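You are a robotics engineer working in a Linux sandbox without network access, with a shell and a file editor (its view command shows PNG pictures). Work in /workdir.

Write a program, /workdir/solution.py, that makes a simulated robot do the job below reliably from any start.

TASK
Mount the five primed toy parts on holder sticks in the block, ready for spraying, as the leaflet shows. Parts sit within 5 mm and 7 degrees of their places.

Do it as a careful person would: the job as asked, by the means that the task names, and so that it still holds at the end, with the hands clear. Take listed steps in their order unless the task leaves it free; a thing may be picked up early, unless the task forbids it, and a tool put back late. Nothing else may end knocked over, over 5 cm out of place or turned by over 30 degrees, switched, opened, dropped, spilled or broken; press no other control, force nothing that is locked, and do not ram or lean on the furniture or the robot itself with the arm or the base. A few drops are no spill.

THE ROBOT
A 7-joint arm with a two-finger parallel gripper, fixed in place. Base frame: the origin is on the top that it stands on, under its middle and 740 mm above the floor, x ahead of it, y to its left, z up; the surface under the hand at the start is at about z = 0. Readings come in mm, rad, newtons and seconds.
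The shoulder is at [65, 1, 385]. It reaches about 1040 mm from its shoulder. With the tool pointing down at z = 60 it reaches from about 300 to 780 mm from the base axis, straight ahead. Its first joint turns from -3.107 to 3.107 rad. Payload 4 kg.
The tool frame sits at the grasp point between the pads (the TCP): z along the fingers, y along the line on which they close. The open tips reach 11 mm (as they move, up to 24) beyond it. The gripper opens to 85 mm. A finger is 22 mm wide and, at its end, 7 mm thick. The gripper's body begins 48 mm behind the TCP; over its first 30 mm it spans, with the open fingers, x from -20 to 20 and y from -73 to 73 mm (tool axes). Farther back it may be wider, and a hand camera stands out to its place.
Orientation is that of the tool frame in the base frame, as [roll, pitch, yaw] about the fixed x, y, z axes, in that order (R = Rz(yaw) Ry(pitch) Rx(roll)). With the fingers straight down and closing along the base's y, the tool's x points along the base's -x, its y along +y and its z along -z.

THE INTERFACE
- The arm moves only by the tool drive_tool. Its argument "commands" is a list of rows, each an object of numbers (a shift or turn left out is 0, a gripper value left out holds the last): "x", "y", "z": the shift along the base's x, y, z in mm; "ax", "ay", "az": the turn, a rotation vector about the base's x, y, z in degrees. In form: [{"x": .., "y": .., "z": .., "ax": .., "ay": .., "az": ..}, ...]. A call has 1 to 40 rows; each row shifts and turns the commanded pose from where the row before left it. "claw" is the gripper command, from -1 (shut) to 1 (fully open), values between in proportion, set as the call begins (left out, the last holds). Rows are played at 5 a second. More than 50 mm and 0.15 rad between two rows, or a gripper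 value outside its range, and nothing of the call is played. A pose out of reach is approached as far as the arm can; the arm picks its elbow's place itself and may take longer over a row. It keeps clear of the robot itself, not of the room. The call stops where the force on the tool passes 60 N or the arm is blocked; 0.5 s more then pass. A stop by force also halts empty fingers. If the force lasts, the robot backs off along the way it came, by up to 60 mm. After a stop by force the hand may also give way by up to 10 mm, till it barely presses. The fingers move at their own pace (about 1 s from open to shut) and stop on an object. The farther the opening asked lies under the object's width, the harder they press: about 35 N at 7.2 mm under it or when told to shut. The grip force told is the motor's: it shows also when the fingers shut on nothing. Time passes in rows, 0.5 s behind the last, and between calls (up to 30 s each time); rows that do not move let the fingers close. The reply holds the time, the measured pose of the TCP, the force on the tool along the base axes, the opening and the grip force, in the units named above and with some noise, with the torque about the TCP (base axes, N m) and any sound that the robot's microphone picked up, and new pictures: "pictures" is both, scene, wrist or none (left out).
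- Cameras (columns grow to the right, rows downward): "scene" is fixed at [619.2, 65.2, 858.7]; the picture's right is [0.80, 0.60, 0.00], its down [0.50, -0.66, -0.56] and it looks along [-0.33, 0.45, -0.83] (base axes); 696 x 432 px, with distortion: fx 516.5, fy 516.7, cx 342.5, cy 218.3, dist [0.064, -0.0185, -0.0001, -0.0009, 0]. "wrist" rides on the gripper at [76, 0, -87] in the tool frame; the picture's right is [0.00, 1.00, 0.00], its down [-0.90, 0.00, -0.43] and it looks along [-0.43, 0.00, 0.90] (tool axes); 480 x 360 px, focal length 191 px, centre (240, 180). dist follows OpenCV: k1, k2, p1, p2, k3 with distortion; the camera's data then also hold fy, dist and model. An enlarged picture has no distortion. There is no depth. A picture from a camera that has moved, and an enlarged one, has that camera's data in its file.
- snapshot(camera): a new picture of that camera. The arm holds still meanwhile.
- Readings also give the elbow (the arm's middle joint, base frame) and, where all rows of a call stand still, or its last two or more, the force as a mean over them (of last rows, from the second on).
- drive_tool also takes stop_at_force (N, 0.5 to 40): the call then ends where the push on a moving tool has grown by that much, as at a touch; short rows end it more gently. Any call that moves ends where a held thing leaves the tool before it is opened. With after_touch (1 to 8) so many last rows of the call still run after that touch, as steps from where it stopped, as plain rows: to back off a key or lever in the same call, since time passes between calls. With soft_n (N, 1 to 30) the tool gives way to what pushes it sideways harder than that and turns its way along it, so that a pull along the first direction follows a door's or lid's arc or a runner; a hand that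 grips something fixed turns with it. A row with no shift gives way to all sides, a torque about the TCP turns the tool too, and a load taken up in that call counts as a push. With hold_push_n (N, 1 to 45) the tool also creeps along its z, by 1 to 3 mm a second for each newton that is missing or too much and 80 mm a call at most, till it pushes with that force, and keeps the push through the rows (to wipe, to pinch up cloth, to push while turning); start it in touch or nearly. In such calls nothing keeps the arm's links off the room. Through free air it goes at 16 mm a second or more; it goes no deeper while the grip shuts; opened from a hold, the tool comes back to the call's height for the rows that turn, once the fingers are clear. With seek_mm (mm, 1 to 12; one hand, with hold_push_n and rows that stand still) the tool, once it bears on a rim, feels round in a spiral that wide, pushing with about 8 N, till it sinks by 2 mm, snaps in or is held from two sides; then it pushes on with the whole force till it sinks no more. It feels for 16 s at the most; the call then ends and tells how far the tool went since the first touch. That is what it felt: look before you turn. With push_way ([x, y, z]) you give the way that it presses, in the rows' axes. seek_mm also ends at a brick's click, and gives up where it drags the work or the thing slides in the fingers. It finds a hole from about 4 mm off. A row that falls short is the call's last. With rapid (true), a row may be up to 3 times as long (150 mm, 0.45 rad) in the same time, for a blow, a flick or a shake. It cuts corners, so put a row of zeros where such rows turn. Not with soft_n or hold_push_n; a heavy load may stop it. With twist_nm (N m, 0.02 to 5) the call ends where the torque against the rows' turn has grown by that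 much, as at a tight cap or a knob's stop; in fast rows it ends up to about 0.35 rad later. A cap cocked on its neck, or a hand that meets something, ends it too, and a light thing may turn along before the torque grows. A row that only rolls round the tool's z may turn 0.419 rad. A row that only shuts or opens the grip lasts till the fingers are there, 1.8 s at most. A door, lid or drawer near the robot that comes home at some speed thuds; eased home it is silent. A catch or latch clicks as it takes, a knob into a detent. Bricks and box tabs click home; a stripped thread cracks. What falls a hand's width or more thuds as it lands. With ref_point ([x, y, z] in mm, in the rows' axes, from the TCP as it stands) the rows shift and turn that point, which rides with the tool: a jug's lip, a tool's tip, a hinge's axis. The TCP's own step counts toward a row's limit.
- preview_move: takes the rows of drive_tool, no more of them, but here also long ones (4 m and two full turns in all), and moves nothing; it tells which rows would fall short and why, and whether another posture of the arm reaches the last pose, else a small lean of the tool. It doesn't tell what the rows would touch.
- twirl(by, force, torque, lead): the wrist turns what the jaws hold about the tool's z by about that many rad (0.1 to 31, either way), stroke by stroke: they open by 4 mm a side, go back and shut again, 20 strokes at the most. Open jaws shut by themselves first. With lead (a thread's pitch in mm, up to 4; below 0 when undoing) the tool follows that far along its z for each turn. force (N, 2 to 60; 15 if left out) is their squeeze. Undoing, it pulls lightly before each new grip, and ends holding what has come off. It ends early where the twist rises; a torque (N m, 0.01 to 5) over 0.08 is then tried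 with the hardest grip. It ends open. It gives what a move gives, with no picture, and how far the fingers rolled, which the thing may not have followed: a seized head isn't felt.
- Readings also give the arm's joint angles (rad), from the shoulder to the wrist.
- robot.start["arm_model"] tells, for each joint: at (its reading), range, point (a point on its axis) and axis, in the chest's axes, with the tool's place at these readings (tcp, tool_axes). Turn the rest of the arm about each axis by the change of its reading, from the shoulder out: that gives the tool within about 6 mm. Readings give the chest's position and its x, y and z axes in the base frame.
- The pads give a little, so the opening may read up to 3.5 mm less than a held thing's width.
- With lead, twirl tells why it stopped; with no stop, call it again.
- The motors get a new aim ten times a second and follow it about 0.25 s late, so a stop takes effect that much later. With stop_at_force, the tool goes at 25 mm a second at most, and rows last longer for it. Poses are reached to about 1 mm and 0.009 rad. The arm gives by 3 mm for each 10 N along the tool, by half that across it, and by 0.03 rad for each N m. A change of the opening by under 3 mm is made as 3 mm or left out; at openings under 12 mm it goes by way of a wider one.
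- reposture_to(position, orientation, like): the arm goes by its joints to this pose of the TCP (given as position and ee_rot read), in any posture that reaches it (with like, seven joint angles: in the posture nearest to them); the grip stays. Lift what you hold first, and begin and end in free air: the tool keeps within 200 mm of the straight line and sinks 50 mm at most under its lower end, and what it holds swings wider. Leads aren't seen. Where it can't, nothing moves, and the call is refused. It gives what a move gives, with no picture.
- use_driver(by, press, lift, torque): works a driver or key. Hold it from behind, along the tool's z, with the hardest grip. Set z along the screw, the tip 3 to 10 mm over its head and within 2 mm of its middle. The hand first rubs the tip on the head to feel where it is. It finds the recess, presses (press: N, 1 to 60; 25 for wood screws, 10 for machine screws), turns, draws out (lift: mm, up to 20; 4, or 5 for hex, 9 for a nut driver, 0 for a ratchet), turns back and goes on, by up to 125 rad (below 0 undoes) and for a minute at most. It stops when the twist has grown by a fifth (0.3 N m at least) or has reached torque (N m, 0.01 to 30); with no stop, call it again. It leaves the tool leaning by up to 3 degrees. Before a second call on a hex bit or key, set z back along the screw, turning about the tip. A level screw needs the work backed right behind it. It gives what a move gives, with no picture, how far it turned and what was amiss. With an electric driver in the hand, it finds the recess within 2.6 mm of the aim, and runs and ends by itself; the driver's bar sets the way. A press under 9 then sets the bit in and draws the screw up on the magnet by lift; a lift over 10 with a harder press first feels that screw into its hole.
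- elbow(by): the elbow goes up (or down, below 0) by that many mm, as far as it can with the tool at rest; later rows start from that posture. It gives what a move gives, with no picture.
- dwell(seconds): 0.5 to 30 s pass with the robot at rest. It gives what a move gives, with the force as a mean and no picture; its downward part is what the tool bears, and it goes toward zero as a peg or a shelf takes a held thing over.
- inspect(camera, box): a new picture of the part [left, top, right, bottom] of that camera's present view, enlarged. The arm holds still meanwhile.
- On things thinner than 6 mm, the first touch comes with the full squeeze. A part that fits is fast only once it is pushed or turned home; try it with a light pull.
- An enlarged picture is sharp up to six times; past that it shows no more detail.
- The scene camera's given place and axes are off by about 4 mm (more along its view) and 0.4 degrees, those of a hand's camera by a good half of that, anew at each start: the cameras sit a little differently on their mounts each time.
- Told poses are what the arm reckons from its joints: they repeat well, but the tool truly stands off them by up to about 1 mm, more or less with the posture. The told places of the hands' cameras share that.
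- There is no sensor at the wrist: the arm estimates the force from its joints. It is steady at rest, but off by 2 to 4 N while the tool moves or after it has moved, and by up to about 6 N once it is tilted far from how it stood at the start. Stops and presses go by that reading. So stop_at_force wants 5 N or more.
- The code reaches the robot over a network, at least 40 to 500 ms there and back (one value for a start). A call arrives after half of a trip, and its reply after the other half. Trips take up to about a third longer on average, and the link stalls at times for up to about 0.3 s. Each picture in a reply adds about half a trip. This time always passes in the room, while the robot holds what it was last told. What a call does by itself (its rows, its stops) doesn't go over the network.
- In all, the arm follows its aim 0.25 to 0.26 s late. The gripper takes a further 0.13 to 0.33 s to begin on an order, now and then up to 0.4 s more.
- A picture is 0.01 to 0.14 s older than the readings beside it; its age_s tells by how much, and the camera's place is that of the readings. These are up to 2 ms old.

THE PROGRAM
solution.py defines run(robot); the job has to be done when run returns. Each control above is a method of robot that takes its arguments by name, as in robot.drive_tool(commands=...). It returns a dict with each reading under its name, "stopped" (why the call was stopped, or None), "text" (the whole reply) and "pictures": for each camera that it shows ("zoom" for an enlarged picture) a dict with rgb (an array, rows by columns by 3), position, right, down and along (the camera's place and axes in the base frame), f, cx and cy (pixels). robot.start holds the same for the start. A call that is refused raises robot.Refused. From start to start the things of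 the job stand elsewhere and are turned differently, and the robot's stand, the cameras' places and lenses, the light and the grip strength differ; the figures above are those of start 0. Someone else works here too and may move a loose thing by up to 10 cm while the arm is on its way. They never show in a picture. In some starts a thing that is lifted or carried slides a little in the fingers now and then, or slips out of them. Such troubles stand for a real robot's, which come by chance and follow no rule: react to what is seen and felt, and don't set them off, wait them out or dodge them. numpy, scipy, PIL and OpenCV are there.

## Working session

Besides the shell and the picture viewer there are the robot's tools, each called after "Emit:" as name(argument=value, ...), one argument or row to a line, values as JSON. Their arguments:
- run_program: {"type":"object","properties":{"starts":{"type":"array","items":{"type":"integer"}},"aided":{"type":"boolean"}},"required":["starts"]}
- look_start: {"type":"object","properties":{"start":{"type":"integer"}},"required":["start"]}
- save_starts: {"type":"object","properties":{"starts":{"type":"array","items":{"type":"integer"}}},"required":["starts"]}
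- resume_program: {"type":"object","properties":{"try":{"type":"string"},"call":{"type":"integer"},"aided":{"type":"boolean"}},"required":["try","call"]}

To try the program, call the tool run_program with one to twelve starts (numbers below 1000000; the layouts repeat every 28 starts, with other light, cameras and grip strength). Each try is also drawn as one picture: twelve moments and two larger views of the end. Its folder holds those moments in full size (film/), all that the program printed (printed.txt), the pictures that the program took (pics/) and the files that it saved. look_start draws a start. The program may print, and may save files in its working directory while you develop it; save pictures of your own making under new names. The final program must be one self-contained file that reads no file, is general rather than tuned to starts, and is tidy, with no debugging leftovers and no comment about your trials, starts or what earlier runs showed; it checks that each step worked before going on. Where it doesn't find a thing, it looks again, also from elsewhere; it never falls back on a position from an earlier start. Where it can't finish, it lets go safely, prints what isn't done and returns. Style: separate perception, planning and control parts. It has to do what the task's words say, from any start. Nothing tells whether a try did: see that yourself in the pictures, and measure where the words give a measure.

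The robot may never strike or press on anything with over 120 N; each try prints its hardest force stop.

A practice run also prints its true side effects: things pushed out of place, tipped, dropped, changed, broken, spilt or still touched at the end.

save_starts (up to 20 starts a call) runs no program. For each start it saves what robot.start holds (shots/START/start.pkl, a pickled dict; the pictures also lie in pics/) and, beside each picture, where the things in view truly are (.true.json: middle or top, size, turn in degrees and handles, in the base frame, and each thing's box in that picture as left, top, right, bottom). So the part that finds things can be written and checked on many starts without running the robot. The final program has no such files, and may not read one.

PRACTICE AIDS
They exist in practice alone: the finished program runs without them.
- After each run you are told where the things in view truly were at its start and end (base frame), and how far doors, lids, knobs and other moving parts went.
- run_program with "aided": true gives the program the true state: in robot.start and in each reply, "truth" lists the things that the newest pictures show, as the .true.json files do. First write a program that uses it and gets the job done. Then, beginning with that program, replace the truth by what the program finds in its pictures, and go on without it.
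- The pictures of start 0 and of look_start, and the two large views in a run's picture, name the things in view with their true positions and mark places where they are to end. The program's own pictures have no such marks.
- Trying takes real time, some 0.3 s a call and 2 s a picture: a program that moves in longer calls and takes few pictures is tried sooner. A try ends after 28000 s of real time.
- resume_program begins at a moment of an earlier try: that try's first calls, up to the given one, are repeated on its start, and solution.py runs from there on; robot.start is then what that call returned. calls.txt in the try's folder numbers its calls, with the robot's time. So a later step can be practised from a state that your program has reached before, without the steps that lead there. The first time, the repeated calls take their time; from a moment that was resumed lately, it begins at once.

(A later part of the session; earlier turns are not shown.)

```bash
cd /workdir && ls && wc -l src/*.py && grep -n "looks_seated" -r src && grep -n "is_refuted\|is_well_seen" -r src
```

```text
__pycache__
a0.txt
a1.txt
build.py
cam.py
chk227.py
collect.py
dev.py
e1.py
e10.py
e11.py
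e12.py
e13.py
e14.py
e15.py
e16.py
e17.py
e18.py
e19.py
e2.py
e20.py
e3.py
e4.py
e5.py
e6.py
e7.py
e8.py
e9.py
ed.py
exp1.py
exp2.py
final_solution.py
meas.py
mm.py
mont.py
my
o1.txt
pics
pm.py
probe.py
prof.py
runs
shots
sol.py
sol_old.py
solution.py
src
src_bak10
src_bak11
src_bak12
src_bak13
src_bak4
src_bak5
src_bak6
src_bak7
src_bak8
src_bak9
st.py
start0
t1.py
t10.py
t11.py
t12.py
t13.py
t14.py
t15.py
t16.py
t17.py
t18.py
t19.py
t2.py
t20.py
t21.py
t22.py
t23.py
t24.py
t25.py
t26.py
t27.py
t28.py
t3.py
t30.py
t31.py
t32.py
t33.py
t34.py
t35.py
t35a.txt
t35b.txt
t36.py
t36a.txt
t36b.txt
t37.py
t38.py
t39.pkl
t39.py
t39.txt
t4.py
t40.py
t40.txt
t41.py
t42.py
t43.py
t5.py
t6.py
t7.py
t8.py
t9.py
toff.py
unused.py
v0.py
v1.py
v2.py
v3.py
viz.py
wrapper.py
wrapper_inject.py
wrapper_last.py
xkin.py
xlib.py
   366 src/1_model.py
   753 src/2_perception.py
   532 src/3_planning.py
    92 src/4_control.py
   556 src/5_job.py
  2299 total
src/5_job.py:499:            if self.push_home(mouth, world.seat(kind, hole, gap)) and self.looks_seated(hole, gap):
src/5_job.py:519:    def looks_seated(self, hole, gap):
src/5_job.py:20:        self.is_well_seen = True  # whether the scene camera saw enough of it at the last look
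src/5_job.py:396:        self.is_well_seen = shows_tilt(views[1], thing)
src/5_job.py:397:        is_credible = is_near(thing, expected, 8, 10) or self.is_well_seen and is_borne_out(thing, views[1:], self.SEEN)
src/5_job.py:398:        self.in_doubt = is_refuted(thing, views) or not is_credible
src/5_job.py:453:        plays = {thing: held_play(arm.pose, may_turn=self.is_well_seen), block: Play((2, 2, 0.7), (lean, lean, 0.5)),
src/5_job.py:495:            probe = (self.PROBES if self.is_well_seen else self.BLIND_PROBES)[attempt]
src/5_job.py:526:                and not is_refuted(thing, views))
src/2_perception.py:740:def is_refuted(thing, views):
```

```bash
cd /workdir && cat src/5_job.py
```

```text
# ======================================================================================================================
# The job
# ======================================================================================================================

class Job:
    MOST_TROUBLES, MOST_TRIPS, MOST_PUSHES = 16, 70, 10
    CERTAIN, CLEAR, SEEN, FAINT = 0.52, 0.39, 0.3, 0.22  # how well a thing's outline is matched
    WELL_SEATED, SEATED = (3.3, 4.5), (5.0, 7.0)  # how far (mm, degrees) a thing should be, and may be, off its place
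    PROBES = (0, 0), (1.5, 0), (-1.5, 0), (0, 1.2), (0, -1.2)  # aims round a mouth: along the pads and across them
    BLIND_PROBES = (0, 0), (1.8, 0), (-1.8, 0), (3.6, 0), (-3.6, 0)  # for a stick that the scene camera hardly sees

    def __init__(self, robot):
        self.setbacks = (Trouble, robot.Refused, ValueError)  # the last where a fit has nothing to go on
        self.arm = Arm(robot)
        self.eyes = Eyes(robot, self.arm)
        self.planner = Planner(self.arm.kinematics, self.eyes.lens(self.eyes.scene))
        self.world = None
        self.held = None  # in the tool's frame
        self.in_doubt = False  # of how the held thing lies in the fingers
        self.is_well_seen = True  # whether the scene camera saw enough of it at the last look
        self.is_due = True  # whether the held thing is to be mounted, and not only to be put aside
        self.calibrated = False
        self.lost = 0  # how many things the last search didn't find
        self.suspects = []  # finds that have led to nothing
        self.false_alarms = 0
        self.deliveries = 0  # how often the held thing has been on its way
        self.tried_seats = set()  # those that a thing has been brought to
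        self.mountings = Counter()  # how often each seat has been filled

    def run(self):
        troubles = trips = 0
        surveyed = current = False
        while troubles < self.MOST_TROUBLES and trips < self.MOST_TRIPS:
            try:
                if not current:
                    self.survey()
                    surveyed = current = True
                if self.held or self.open_steps():
                    trips, surveyed = trips + 1, False
                    current = self.deliver() if self.held else self.take_on_next()
                elif surveyed:
                    break
                else:
                    current = False
            except self.setbacks as trouble:
                print("Trouble:", trouble)
                troubles, current = troubles + 1, False
        self.wind_up()

    def open_steps(self):
        """The kinds that wait to be mounted and are at hand, in the leaflet's order."""
        at_hand = {thing.kind for thing in self.world.loose}
        return [kind for kind in KIT if kind in at_hand and self.world.free_holes(kind)]

    def take_on_next(self):
        """Begins the first open step: fetches a thing for it or, where none can be gripped, one that lies in the way,
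        or else pushes one free. Returns whether all places are still known."""
        world = self.world
        for kind in self.open_steps():
            wanted = [thing for thing in world.loose if thing.kind is kind]
            in_the_way = [thing for thing in world.loose
                          if thing.kind is not kind and min(gap_between(thing, other) for other in wanted) < 25]
            for things, self.is_due in ((wanted, True), (in_the_way, False)):
                grasp = self.planner.choose_grasp(world, things, self.arm.angles, self.is_due)
                if grasp:
                    self.fetch(grasp)
                    return True
            for thing in wanted if len(self.planner.pushed) < self.MOST_PUSHES else []:
                push = self.planner.choose_push(world, thing, self.arm.angles)
                if push:
                    self.nudge(push)
                    return False
            self.suspects += wanted
        raise Trouble("none of the things that are left can be gripped")

    def wind_up(self):
        """Leaves the hand empty and clear, and tells what isn't done."""
        for _ in range(8):
            try:
                if not self.held:
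                    self.rise_to(300)
                    break
                self.is_due = False
                self.deliver()
            except self.setbacks as trouble:
                print("Trouble:", trouble)
        done = Counter(kind for kind, _ in self.world.mounted) if self.world else Counter()
        left = [f"{count} x {kind.name}" for kind, count in (Counter(KIT) - done).items()]
        print("Not mounted: " + ", ".join(left) if left else "All five parts are mounted.")

    # Moving

    def check_grip(self):
        """A thing that has left the fingers may stand right beside them, so the hand draws back with care."""
        if self.held and self.arm.opening < 0.6 * self.held.kind.width:
            thing = self.carried_thing()
            self.world.loose.append(thing)
            self.let_go()
            raise Trouble(f"the {thing.kind.name} has left the fingers")

    def check_move(self, arrived):
        self.check_grip()
        if not arrived:
            raise Trouble(f"a move fell short ({self.arm.stopped})")

    def rise_to(self, height):
        if self.arm.pose[2, 3] < height:
            self.arm.glide(shifted(self.arm.pose, UP * (height - self.arm.pose[2, 3])), pace=40)

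    def travel(self, stance):
        """Brings the tool to a stance's hover."""
        if not stance:
            raise Trouble("no pose of the arm is free for the next step")
        route = self.planner.route(self.world, self.arm.angles, stance.angles, self.arm.opening, self.held)
        self.planner.shunned.append(stance.pose)
        if not route:
            self.rise_to(self.arm.pose[2, 3] + 60)
            raise Trouble("no free way to the next pose")
        for angles in route:
            self.check_move(self.arm.swing(angles))
        self.planner.shunned.pop()

    def let_go(self):
        """Opens the fingers round the held thing, which now stands by itself, and draws back."""
        opening, clear = self.planner.way_out(Space(self.world), self.arm.pose, self.arm.angles, self.held.kind)
        self.arm.open_to(opening)
        self.held = None
        self.check_move(self.arm.glide(clear))

    # Looking

    def carried_thing(self):
        return Thing(self.held.kind, self.arm.pose @ self.held.pose)

    def in_sight(self):
        return self.world.things + ([self.carried_thing()] if self.held else [])

    def missing(self, *kinds):
        return sum(KIT[kind] for kind in kinds) - sum(thing.kind in kinds for thing in self.in_sight())

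    def blinded(self, views, things=()):
        for view in views:
            view.add_blinds([thing.solid.grown(-1) for thing in (self.world.block, self.world.leaflet, *things)])
        return views

    def look_at(self, points, margin=15.0):
        return self.blinded([self.eyes.look(camera, points, margin) for camera in (self.eyes.wrist, self.eyes.scene)])

    def look_from(self, target, distance, headings, slant=0):
        self.travel(self.planner.viewpoint(Space(self.world), target, distance, headings, slant, self.arm.angles))

    def look_over_board(self, target=(0, 0, 0), slant=0):
        """Takes the hand camera to where it overlooks a place, given in the board's frame."""
        board = self.world.board
        self.look_from(carried(board.pose, [target])[0], 450, yaw_of(board.pose) + np.array([0, np.pi]), slant)

    def look_aside(self, side):
        self.look_over_board((0, 220 * side, 60), 15)
        return self.eyes.look(self.eyes.wrist)

    def get_bearings(self):
        """Finds the board, the leaflet and the block."""
        self.rise_to(380)
        board = find_board([self.eyes.look(self.eyes.scene)])
        if board.evidence < 0.25:
            self.rise_to(self.arm.pose[2, 3] + 100)
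            board = find_board([self.eyes.look(camera) for camera in (self.eyes.scene, self.eyes.wrist)])
        if board.evidence < 0.1:
            raise Trouble("the board isn't in sight")
        level = pose_of(board.middle * [1, 1, 0] + UP * BOARD_TOP, yawed(yaw_of(board.pose)))
        world = self.world = World(Thing(BOARD, level))
        self.look_over_board()
        wide = [self.eyes.look(camera) for camera in (self.eyes.scene, self.eyes.wrist)]
        world.board = refound_board(world.board, wide[1:])
        if world.board.match < self.SEEN:
            raise Trouble("the hand camera doesn't find the board")
        wide += [self.look_aside(side) for side in (-1, 1)]
        shift_camera(wide[0], refound_board(world.board, wide[:1]).middle - world.board.middle)
        world.leaflet = find_leaflet(wide, world.board)
        world.block = find_block(wide[:2], world.board)
        self.calibrate(wide)
        fit({world.leaflet: LEAFLET_PLAY}, wide, (10, 6, 4, 2))

    def calibrate(self, wide):
        """Learns from close looks at the block how the cameras truly sit. A second try looks from other places."""
        world, eyes = self.world, self.eyes
        scene = eyes.look(eyes.scene, world.block.solid.rim_points(300), 40)
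        close, poses, heading = [], [], np.arctan2(self.arm.pose[1, 1], self.arm.pose[0, 1])
        for turned, distance, slant in ((0, 230, 0), (2.0, 280, 30), (-2.0, 280, 30)):
            self.look_from(world.block.middle, distance, [heading + turned], slant)
            close.append(eyes.look(eyes.wrist, world.block.solid.rim_points(300), 30))
            poses.append(self.arm.pose)
        world.block = calibrate_hand_camera(world.block, close)
        world.board = refound_board(world.board, wide[1:])
        calibrate_scene_camera(world, wide[0], scene)
        fit({world.block: ON_THE_LEVEL, world.board: ON_THE_LEVEL, eyes.wrist: HAND_CAMERA_PLAY,
             eyes.scene: SCENE_CAMERA_PLAY}, close + wide + [scene], (3, 2, 1, 1))
        if min(match_of(world.block, [view])[0] for view in close + [scene]) < self.SEEN:
            eyes.wrist.pose, eyes.scene.pose = np.eye(4), np.eye(4)
            self.planner.shunned += poses
            raise Trouble("the pictures of the block don't agree")
        self.calibrated = True

    def survey(self):
        """Finds all things anew, and looks from further places while any is missing. Suspect finds come last."""
        if not self.calibrated:
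            self.get_bearings()
        if not self.held:
            self.arm.open_to(max(self.arm.opening, 26))
        suspects = []
        for along, slant in ((0, 0), (200, 15), (-200, 15), (0, 30)):
            self.look_over_board((along, 0, 0), slant)
            self.take_stock(again=slant > 0)
            suspects += [thing for thing in self.world.loose if self.is_suspect(thing)]
            self.world.loose = [thing for thing in self.world.loose if thing not in suspects]
            if self.missing(*KIT) <= self.lost:
                break
        for thing in suspects:
            self.admit(thing, [], self.FAINT)
        self.lost, self.suspects = self.missing(*KIT), []
        if self.lost:
            print("Not all things are in sight.")

    def is_suspect(self, thing):
        return any(other.kind is thing.kind and is_near(thing, other, 8, 180) for other in self.suspects)

    def take_stock(self, again):
        """Checks what was known, then seeks the rest. Looking again, it keeps hidden finds and takes fainter ones."""
        world, least = self.world, self.FAINT if again else self.SEEN
        tiles = [carried(world.board.pose, grid((150, 180), 30, (0, 40)) + [x, 0, 0]) for x in (-290, 0, 290)]
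        views = [self.eyes.look(camera, tile) for tile in tiles for camera in (self.eyes.wrist, self.eyes.scene)]
        self.refind_slabs(views)
        former, world.loose = world.loose, []
        if self.tried_seats:
            self.check_seats()
        self.blinded(views, world.mounted.values())
        for thing in [thing for thing in former if not self.is_suspect(thing)]:
            found = follow(thing, views, former)
            if found.shown > 0.5 and is_near(found, thing, 4, 6):
                self.admit(found, views, least)
            elif again and found.shown <= 0.5:
                self.admit(thing, [], least)
        put_off = []
        for thing, bonus in self.guesses(views):
            if thing.match + bonus > self.CERTAIN and not self.is_suspect(thing):
                self.admit(thing, views, least)
            else:
                put_off.append((thing.match + bonus - self.is_suspect(thing), thing))
        for _, thing in sorted(put_off, key=lambda guess: -guess[0]):
            self.admit(thing, views, least)
        for kind in STICKS:
            if again and self.missing(kind):
                close = self.look_at(world.block.solid.rim_points(300), 100)
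                for stick in sticks_at_block(kind, close, world, self.in_sight()):
                    self.admit(stick, close, self.SEEN)
        lying = [thing for thing in world.loose if thing.kind in STICKS]
        if lying and world.rack is None:
            world.rack = find_rack(world.board, lying)
        world.loose = [racked(thing, views, world, self.in_sight()) for thing in world.loose]

    def refind_slabs(self, views):
        """Follows the board, which slides under a light push, and finds the block wherever it has got to."""
        world = self.world
        board = best_fit([Thing(BOARD, world.board.pose)], views, (8, 4, 2, 1), others=self.in_sight())
        if board.match > self.SEEN:
            world.board = board
        play = LEANING if world.block_may_lean else ON_THE_LEVEL
        block = best_fit([Thing(BLOCK, world.block.pose)], views, (3, 2, 1), play, self.in_sight())
        if block.match < self.SEEN:
            block = find_block(views, world.board, world.block)
        if block.match < 0.6 * self.SEEN:
            raise Trouble("the block isn't in sight")
        world.block = block

    def admit(self, thing, views, least):
        """Enters a find as a loose thing, if it matches well enough, has its room, and the kit has one left for it."""
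        if (thing.match > least and self.missing(thing.kind) and not overlaps(thing, self.in_sight())
                and (thing.kind in PARTS or not views or is_stick_coloured(thing, views, self.world.board))):
            self.world.loose.append(thing)

    def guesses(self, views):
        """Guesses at things, each with a bonus on its match, for as long as such things are missing."""
        world = self.world
        for cork in cork_spots(views, world, self.in_sight()):
            if self.missing(*STICKS):
                yield from identify_stick(cork, views, world, self.in_sight())
        for middle in round_spots(views, world, self.in_sight()) if self.missing(*PARTS) else []:
            kinds = [kind for kind in PARTS if self.missing(kind)]
            if kinds:
                close = self.blinded([self.eyes.look(self.eyes.scene, middle[None], 45)], world.mounted.values())
                white = whiteness(middle, views, world.board)
                yield identify_part(middle, close + views, world, kinds, white, self.in_sight()), 0

    def check_seats(self):
        """Looks at each seat that has been tried. What is hidden there keeps its entry."""
        world, capped = self.world, set()
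        expected = {key: world.seated(*key) for key in self.tried_seats}
        world.mounted = {key: expected[key] for key in world.mounted}
        views = self.look_at(np.vstack([on_axis(thing, (25, thing.kind.length)) for thing in expected.values()]), 45)
        for key in sorted(expected, key=lambda key: key[0] in STICKS):
            kind, hole = key
            if key in capped:
                world.mounted[key] = expected[key]
                continue
            found = follow(expected[key], views, self.in_sight())
            if found.shown < 0.3:
                is_there = key in world.mounted
            else:
                least = self.FAINT if world.mounted.pop(key, None) else self.CLEAR
                if found.match < self.CLEAR:
                    caught = caught_at_seat(expected[key], views, self.in_sight())
                    found = caught if caught.shown > 0.5 and caught.match > self.CLEAR else found
                is_there = found.match > least and self.missing(kind)
                if is_there:
                    self.book(found, hole)
            if is_there:
                capped.add((HOLDER[kind], hole))

    def book(self, thing, hole):
        """Enters a thing that was seen at a seat as mounted, or as loose if it has to be mounted anew."""
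        key = thing.kind, hole
        limits = self.WELL_SEATED if thing.kind in PARTS and self.mountings[key] < 3 else self.SEATED
        if is_near(thing, self.world.seated(*key), *limits):
            self.world.mounted[key] = thing
        else:
            print(f"A {thing.kind.name} sits askew.")
            self.world.loose.append(thing)

    def check_surroundings(self):
        """Raises trouble if something has been moved since it was last seen."""
        world, eyes = self.world, self.eyes
        views = self.blinded([eyes.look(eyes.wrist), eyes.look(eyes.scene, world.board.solid.rim_points(700))])
        gone = [thing for thing in world.loose + [world.block] if has_gone(thing, views, self.in_sight())]
        if gone and self.false_alarms < 2:
            self.false_alarms += 1
            raise Trouble(f"a {gone[0].kind.name} isn't where it was")

    # Handling

    def fetch(self, grasp):
        """Picks a thing up, unless a closer look calls for a new plan."""
        world, arm = self.world, self.arm
        planned, stance, kind = grasp.thing, grasp.stance, grasp.thing.kind
        arm.open_to(grasp.opening)
        self.travel(stance)
        self.check_surroundings()
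        views, others = self.look_at(planned.balls()[:, :3], 30), [t for t in world.things if t is not planned]
        thing = follow(planned, views, others)
        if kind in STICKS and abs(axis_of(thing.pose)[2]) < 0.5:
            thing = racked(resloped(thing, views, world, others), views, world, others)
        if kind in PARTS and thing.middle[2] < world.floor_at(thing.middle) + 30:
            thing = identify_part(thing.middle + axis_of(thing.pose), views, world, [kind], others=others)
        if thing.match < self.FAINT:
            self.planner.shunned.append(stance.pose)
            self.suspects.append(planned)
            raise Trouble(f"the {kind.name} isn't where it was")
        world.loose[world.loose.index(planned)] = thing
        if not is_near(thing, planned, 5, 10):
            return
        target = self.planner.adjusted(world, grasp, thing)
        way_back = place_of(stance.hover) - place_of(stance.pose)
        self.check_move(arm.glide(shifted(target, way_back * 0.7)))
        arrived = arm.glide(target, pace=5, stop_at_force=12) and arm.settle(target)
        if arrived:
            in_hand = inverse(arm.pose) @ thing.pose
            arm.open_to(0)
        if not arrived or not -5 < arm.opening - kind.width < (2 if kind in STICKS else 8):
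            self.planner.shunned.append(stance.pose)
            opening = arm.opening
            self.suspects += [thing] * (opening < 3)
            arm.open_to(max(grasp.opening, opening + 6))
            arm.glide(shifted(arm.pose, way_back))
            raise Trouble(f"the grip on the {kind.name} failed at an opening of {opening:.0f} mm")
        world.loose.remove(thing)
        self.held, self.deliveries = Thing(kind, in_hand), 0
        rise = HOLE_DEPTH + 5 if thing.middle[2] > BLOCK_TOP + 8 else 12  # what is on a seat is drawn straight off
        self.check_move(arm.glide(shifted(arm.pose, UP * rise), pace=6))
        self.check_move(arm.glide(shifted(arm.pose, self.planner.lift_off(world, self.held, arm.angles, way_back))))
        self.measure_held(self.look_at(self.carried_thing().balls()[:, :3], 45))

    def nudge(self, push):
        """Pushes a thing along with the shut fingers, as far as it goes easily."""
        arm = self.arm
        arm.open_to(0)
        self.travel(push.stance)
        self.check_surroundings()
        if arm.glide(push.stance.pose, pace=5, stop_at_force=12):
            arm.glide(shifted(push.stance.pose, push.shift), pace=2, stop_at_force=8)
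            arm.glide(shifted(arm.pose, -3 * unit(push.shift)))
        self.rise_to(push.stance.hover[2, 3])

    def measure_held(self, views):
        """Finds the held thing anew. The hand camera alone, which sees it end on, isn't trusted with a big change."""
        expected = self.carried_thing()
        thing = find_held(expected, self.arm.pose, views, self.world.things)
        self.is_well_seen = shows_tilt(views[1], thing)
        is_credible = is_near(thing, expected, 8, 10) or self.is_well_seen and is_borne_out(thing, views[1:], self.SEEN)
        self.in_doubt = is_refuted(thing, views) or not is_credible
        if thing.match > self.SEEN and not self.in_doubt:
            self.held.pose = inverse(self.arm.pose) @ thing.pose

    def examine_held(self):
        """Shows the held thing to the scene camera, to settle how it lies in the fingers."""
        stance = self.planner.showing(self.world, self.held, self.arm.angles)
        self.travel(stance)
        self.planner.shunned.append(stance.pose)
        self.measure_held(self.look_at(self.carried_thing().balls()[:, :3], 60))

    def deliver(self):
        """Mounts the held thing, or sets it down for a better grip. Returns whether all places are still known."""
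        self.deliveries += 1
        if self.in_doubt and self.deliveries <= 4:
            self.examine_held()
        may_mount = self.is_due and self.deliveries <= 3
        hole, stance = self.planner.delivery(self.world, self.held, self.arm.angles, may_mount)
        if hole is None:
            self.set_down(stance)
            return False
        key = self.held.kind, hole
        self.mount(hole, stance)
        return bool(self.held) or key in self.world.mounted

    def aimed(self, place, axis):
        """The nearest tool pose that puts the held thing's foot at a place, and its axis that way."""
        thing = self.carried_thing().pose
        return pose_of(place, aligning(axis_of(thing), axis)) @ shifted(self.arm.pose, -place_of(thing))

    def set_down(self, stance):
        self.travel(stance)
        goal = stance.pose @ self.held.pose
        self.check_surroundings()
        self.measure_held(self.look_at(self.carried_thing().balls()[:, :3], 30))
        if self.in_doubt and self.deliveries < 4:
            return
        target = self.aimed(place_of(goal), axis_of(goal))
        self.check_move(self.arm.glide(shifted(target, UP * 30)))
        self.arm.glide(target, pace=4, stop_at_force=12)
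        self.check_grip()
        self.world.loose.append(self.carried_thing())
        self.let_go()

    def sight_seat(self, hole):
        """Measures the held thing and its seat in the same pictures. Returns the middle of the hole's or cork's top."""
        world, kind, arm = self.world, self.held.kind, self.arm
        key = HOLDER[kind], hole
        holder = Thing(key[0], world.mounted[key].pose) if kind in PARTS else None
        mouth = world.seat(kind, hole, CORK_LENGTH if holder else HOLE_DEPTH)
        spots = np.vstack([self.carried_thing().balls()[:, :3], mouth, world.seat(*key, HOLE_DEPTH)])
        views = self.look_at(spots, 45)
        views[1].camera = Camera("scene", self.eyes.scene.pose)
        self.measure_held(views)
        thing, block, lean = self.carried_thing(), Thing(BLOCK, world.block.pose), 0.7 * world.block_may_lean
        plays = {thing: held_play(arm.pose, may_turn=self.is_well_seen), block: Play((2, 2, 0.7), (lean, lean, 0.5)),
                 views[1].camera: Play((1, 1, 1), (0, 0, 0))}
        others = [t for k, t in world.mounted.items() if k != key] + world.loose + [thing]
        if holder:
            plays[holder] = Play((1.5, 1.5, 0.7), (1, 1, 0))
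            others.append(holder)
        fit(plays, views, (3, 2, 1, 0.7), others)
        seat = holder if holder and holder.shown > 0.2 else block
        if seat.shown > 0.2 and seat.match < self.FAINT:
            raise Trouble(f"the seat of the {kind.name} isn't where it was")
        self.held.pose = inverse(arm.pose) @ thing.pose
        if block.match >= self.FAINT:
            world.block = block
        if holder:
            world.mounted[key] = holder
            return carried(holder.pose, [UP * holder.kind.length])[0]
        return world.seat(kind, hole, HOLE_DEPTH)

    def mount(self, hole, stance):
        """Brings the held thing onto its seat and lets go, unless it has slid so far that a new plan is needed."""
        world, kind, arm = self.world, self.held.kind, self.arm
        planned = self.held.pose
        gap = max((stance.pose @ planned)[2, 3] - world.seat(kind, hole)[2], 0) + 0.5

        def plan_holds():
            slid, turned = map(np.linalg.norm, pose_error(planned, self.held.pose))
            seated = self.aimed(world.seat(kind, hole, gap), world.upright)
            room = min(Space(world).hand_room(seated, open_width(kind), kind.width))
            return not self.in_doubt and slid < 20 and turned < 0.3 and room > 0

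        self.tried_seats.add((kind, hole))
        self.travel(stance)
        self.check_surroundings()
        mouth = self.sight_seat(hole)
        for attempt in range(len(self.PROBES)):
            if plan_holds():
                self.check_move(arm.glide(self.aimed(mouth + UP * 8, world.upright), pace=5, stop_at_force=16))
                mouth = self.sight_seat(hole)
            if not plan_holds():
                self.rise_to(stance.hover[2, 3])
                return
            across = unit(arm.pose[:3, 1] * [1, 1, 0])
            probe = (self.PROBES if self.is_well_seen else self.BLIND_PROBES)[attempt]
            aim = mouth + world.upright * 3 + np.dot(probe, [np.cross(UP, across), across])
            self.check_move(arm.settle(self.aimed(aim, world.upright)))
            start = arm.pose
            if self.push_home(mouth, world.seat(kind, hole, gap)) and self.looks_seated(hole, gap):
                return self.leave_mounted(hole)
            self.rise_to(start[2, 3] + 5)
        self.planner.shunned.append(stance.pose)
        self.in_doubt = True
        self.rise_to(stance.hover[2, 3])
        raise Trouble(f"the {kind.name} doesn't go onto its seat")

    def push_home(self, mouth, seat):
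        """Lowers the held thing straight from over the mouth, then onto its seat. Returns whether it got there, or
        so far that a part slides home once it is let go."""
        def over(point):
            return self.carried_thing().pose[2, 3] - point[2]

        arm, up = self.arm, self.world.upright
        if arm.glide(shifted(arm.pose, -up * (over(mouth) + 8)), pace=2, stop_at_force=16) and over(mouth) < -4.5:
            arm.glide(self.aimed(seat, up), pace=4, stop_at_force=30)
        self.check_grip()
        return over(seat) < (8 if self.held.kind in PARTS else 3)

    def looks_seated(self, hole, gap):
        """Whether the pictures leave the held thing on its seat, and don't show it pushed aside in the fingers."""
        views = self.look_at(self.carried_thing().balls()[:, :3], 30)
        thing = find_held(self.carried_thing(), self.arm.pose, views, self.world.things)
        off = on_axis(thing, [20])[0] - self.world.seat(thing.kind, hole, 20)  # about the mouth's height
        rise, lean = (10, 15) if thing.kind in PARTS else (6, 8)
        return (np.linalg.norm(off[:2]) < 4 and off[2] < gap + rise and degrees_between(axis_of(thing.pose), UP) < lean
                and not is_refuted(thing, views))

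    def leave_mounted(self, hole):
        """Lets go of a seated thing and checks that it stays in its place."""
        world, kind = self.world, self.held.kind
        if kind in PARTS:
            self.right_holder(hole)
        placed = world.seated(kind, hole)
        self.mountings[kind, hole] += 1
        self.false_alarms = 0
        world.mounted[kind, hole] = placed
        self.let_go()
        thing = follow(placed, self.look_at(placed.balls()[:, :3], 30), world.things)
        if thing.match < self.FAINT:
            raise Trouble(f"the {kind.name} isn't seen on its seat")
        del world.mounted[kind, hole]
        self.book(thing, hole)

    def right_holder(self, hole):
        """A leaning stick has its foot at the wall of its hole: tilting it the other way brings the foot back."""
        holder = self.world.mounted[HOLDER[self.held.kind], hole]
        lean = (axis_of(holder.pose) - self.world.upright) * [1, 1, 0]
        if np.linalg.norm(lean) > 0.018:
            upright = self.arm.pose
            self.arm.glide(shifted(upright, -unit(lean) * 0.018 * holder.kind.length), pace=1)
            self.arm.glide(upright, pace=1)
        self.check_grip()


def run(robot):
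    Job(robot).run()
```

```bash
cd /workdir && sed -n 690,753p src/2_perception.py; cat t43.py; cat t39.py | head -60; ls runs | tail -8
```

```text
        shifts = grid((78 if kind in STICKS else 12, across), 3) @ plane
        shifts = shifts[can_be_held(kind, inverse(tool) @ shifted(pose, shifts))]
        guesses += sweep(kind, [pose], shifts, views, 1.5, keep=3)
    return sorted(guesses, key=lambda guess: -guess.match)


def without(view, sticks):
    """A view less the patches where the sticks show: a small copy of each is put right before the camera."""
    veiled = copy(view)
    veiled.add_blinds([box((-0.1, 0.1), (-0.1, 0.1), (0, stick.kind.length / 100),
                           shifted(stick.pose, 0.99 * (view.eye - place_of(stick.pose)))) for stick in sticks])
    return veiled


def is_mix_up(guess, stick, views, others):
    """Whether a new guess at a held stick owes its lead to other sticks, or has one of the pictures against it."""
    views = [without(view, [other for other in others if other.kind in STICKS]) for view in views]
    gains = [evidence_for(guess, [view]) - evidence_for(stick, [view]) for view in views]
    return sum(gains) < 0.02 or min(gains) < -0.07


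def find_held(thing, tool, views, others):
    """A held thing found again. It counts as having slid or turned only if that explains the pictures much better."""
    kind, may_turn = thing.kind, shows_tilt(views[1], thing)
    best = unmoved = best_fit([Thing(kind, thing.pose)], views, (3, 2, 1, 0.7), held_play(tool, 1, may_turn))
    to_beat = evidence_for(best, views) + 0.06
    aside = 0 if kind in STICKS and may_turn else 6
    for angles, across, enough in ([0], aside, 0.4), (range(-48, 49, 6), 9, 0.25), (range(-120, 121, 4), 18, 0.0):
        for guess in slid_guesses(thing, tool, views, angles, across)[:3 + across // 3]:
            fit({guess: held_play(tool, 2, may_turn or any(angles))}, views, (4, 2, 1, 0.7))
            evidence = evidence_for(guess, views)
            if (evidence > to_beat and is_borne_out(guess, views, 0.25)
                    and can_be_held(kind, inverse(tool) @ guess.pose)
                    and (kind in PARTS or not is_mix_up(guess, unmoved, views, others))):
                best, to_beat = guess, evidence
        if kind in PARTS:
            best = retilted(best, views)
            to_beat = evidence_for(best, views) + 0.12
        if min(clear_matches(best, views).values(), default=1) > enough:
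            break
    return best


def clear_matches(thing, views):
    """A thing's match in each view that shows a fair part of it, also by the measure of the best view."""
    looks = {view: match_of(thing, [view]) for view in views}
    fair = max([0.1] + [0.25 * shown for _, shown in looks.values()])
    return {view: match for view, (match, shown) in looks.items() if shown >= fair}


def is_refuted(thing, views):
    """Whether a view has a thing neither in its place nor a trifle aside."""
    return any(match < 0.17 and seen_alone(thing, view).match < 0.45
               for view, match in clear_matches(thing, views).items())


def is_borne_out(thing, views, least):
    return min(clear_matches(thing, views).values(), default=0) > least


def has_gone(thing, views, others):
    """Whether a camera looks at a thing's place and none sees it there."""
    looks = [match_of(thing, [view], others, slack=1.5) for view in views]
    return any(shown > 0.75 for _, shown in looks) and not any(match > 0.25 for match, _ in looks)
"""Replays the sights with the present code (find_held + joint fit) against the code that ran."""
from t39 import *
import t39
src=open('final_solution.py').read(); a=src.index('def fit(plays'); b=src.index('def best_fit(')
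ns=dict(vars(sol)); exec(src[a:b],ns); oldfit=ns['fit']; newfit=sol.fit
def new(thing,block,tool,views):
    t=find_held(thing,tool,views,OTH); ok=shows_tilt(views[1],t)
    doubt=is_refuted(t,views) or not (is_near(t,thing,8,10) or ok and is_borne_out(t,views[1:],.3))
    NOTE.append(('D' if doubt else '')+('s' if ok else 'b')+' %.1f %.1f'%(degrees_between(axis_of(t.pose),axis_of(thing.pose)),np.linalg.norm(t.middle-thing.middle))+str(np.round([match_of(t,[v])[0] for v in views],2)))
    if t.match>.3 and not doubt: thing=t
    fit({thing:held_play(tool,may_turn=ok),block:BP,views[1].camera:CP},views,(3,2,1,.7),OTH+[thing]); return thing,block
seen={}
for r in cases():
    ds,w=load(r); k=KINDS[ds[0]['kind']]; done=seen.setdefault(r['f'],set())
    OTH=[w.seated(*key) for key in done if key!=(k,r['hole'])]; done.add((k,r['hole']))
    if all(shows_tilt(unpack(d['views'][1]),Thing(k,d['pose'])) for d in ds): continue
    t39.fit=oldfit; ref,sh,foot=replay(r,ds,w,now); NOTE=[]
    t39.fit=newfit; x=replay(r,ds,w,new)[0]-ref
    print(r['f'],r['kind'],''.join('T' if p else 'x' for p in r['push']),x.round(1),NOTE,flush=True)
"""Replays the two sights before a stick's first push, with several ways to fit; prints tip-hole offsets."""
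import re,glob,pickle,sys,numpy as np
from viz import *
def cases():
    rows=[]
    for f in sorted(glob.glob('runs/0[345]*/log.txt')):
        if int(f[5:8])<33: continue
        cur=None; stock=None
        for l in open(f):
            m=re.search(r'(o\d+_stock.pkl)',l)
            if m: stock=m[1]
            if re.match(r'\s*\d+ (mount|fetch|set_down|survey|examine)',l):
                if cur and cur['push']: rows.append(cur)
                cur=dict(f=f[5:-8],fh=[],push=[],stock=stock,hole=int(l.split()[2]),block=None) if ' mount' in l else None
            elif cur is not None:
                m=re.search(r'find_held (\w+)\s*@.*\] ([\d.]+)deg per view (\[\[.*\]\]) (\S+)',l)
                if m and not cur['push']: cur['fh'].append(m[4]); cur['kind']=m[1]
                m=re.search(r'block@\[(.*?)\].*? d\[(.*?)\]',l)
                if m and cur['block'] is None: cur['block']=np.array(m[1].split(),float)-np.array(m[2].split(),float)
                m=re.search(r'push (True|False)',l)
                if m: cur['push'].append(m[1]=='True')
        if cur and cur['push']: rows.append(cur)
    return [r for r in rows if len(r['fh'])==2 and r['kind'] in('long','short')]
def load(r):
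    ds=[pickle.load(open(f"runs/{r['f']}/{n}.pkl",'rb')) for n in r['fh']]
    w=unpack_world(pickle.load(open(f"runs/{r['f']}/{r['stock']}",'rb'))['world'])
    w.block.pose=shifted(w.block.pose,r['block']-w.block.middle); return ds,w
def shows_foot(t,v):
    p=seen_outline(t,v)[0]; return (((p-place_of(t.pose))@axis_of(t.pose))<20).sum()>=6
def replay(r,ds,w,opt,mask=False):
    kind=KINDS[ds[0]['kind']]; held=inverse(ds[0]['tool'])@ds[0]['pose']; block=w.block
    for d in ds:
        views=[unpack(v) for v in d['views']]; tool=d['tool']; thing=Thing(kind,tool@held)
        if mask:
            e=views[1].eye; c=on_axis(thing,[kind.length-14-45])[0]; c=e+(c-e)*0.7
            views[1].add_blinds([box((-32,32),(-32,32),(-45*.7,45*.7),pose_of(c))] if 0 else [box((-30,30),(-30,30),(-60,0),pose_of(e+(on_axis(thing,[kind.length-14])[0]-e)*.7+unit((e-c)*[1,1,0])*42,aligning(UP,UP)@yawed(np.arctan2(*(e-c)[1::-1]))@pitched(0)).dot(pose_of((0,0,38))))])
        thing,block=opt(thing,Thing(BLOCK,block.pose),tool,views)
        held=inverse(tool)@thing.pose
    W=World(w.board,w.leaflet,block); mouth=W.seat(kind,r['hole'],25)
    across=unit(tool[:3,1]*[1,1,0]); along=unit(axis_of(tool)*[1,1,0])
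    off=place_of(thing.pose)-mouth
    return np.array([off@along,off@across,off[2]]),seen_outline(thing,views[1])[2],shows_foot(thing,views[1])
BP=Play((2,2,.7),(0,0,.5)); CP=Play((1,1,1),(0,0,0))
def now(thing,block,tool,views):
    fit({thing:held_play(tool)},views,(3,2,1,.7))
    fit({thing:held_play(tool),block:BP,views[1].camera:CP},views,(3,2,1,.7),[thing]); return thing,block
def noturn(thing,block,tool,views):
    p=Play((2,.8,2),(1,0,1),tool[:3,:3])
    fit({thing:p},views,(3,2,1,.7))
    fit({thing:p,block:BP,views[1].camera:CP},views,(3,2,1,.7),[thing]); return thing,block
def wrist_stick(thing,block,tool,views):
    fit({thing:held_play(tool)},views[:1],(3,2,1,.7))
    fit({block:BP,views[1].camera:CP},views,(3,2,1,.7),[thing]); return thing,block
def wrist_all(thing,block,tool,views):
    fit({thing:held_play(tool)},views[:1],(3,2,1,.7))
    fit({thing:held_play(tool),block:BP},views[:1],(3,2,1,.7),[thing]); return thing,block
def slide_only(thing,block,tool,views):
    a=axis_of(thing.pose); c=tool[:3,1]; n=unit(np.cross(c,a)); p=Play((0,.8,2),(1,0,0),np.array([n,np.cross(a,n),a]).T)
    fit({thing:p},views,(3,2,1,.7))
    fit({thing:p,block:BP,views[1].camera:CP},views,(3,2,1,.7),[thing]); return thing,block
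055_start235
056_start235
057_start1012
057_start1013
057_start1018
057_start1025
057_start1027
057_start235
```

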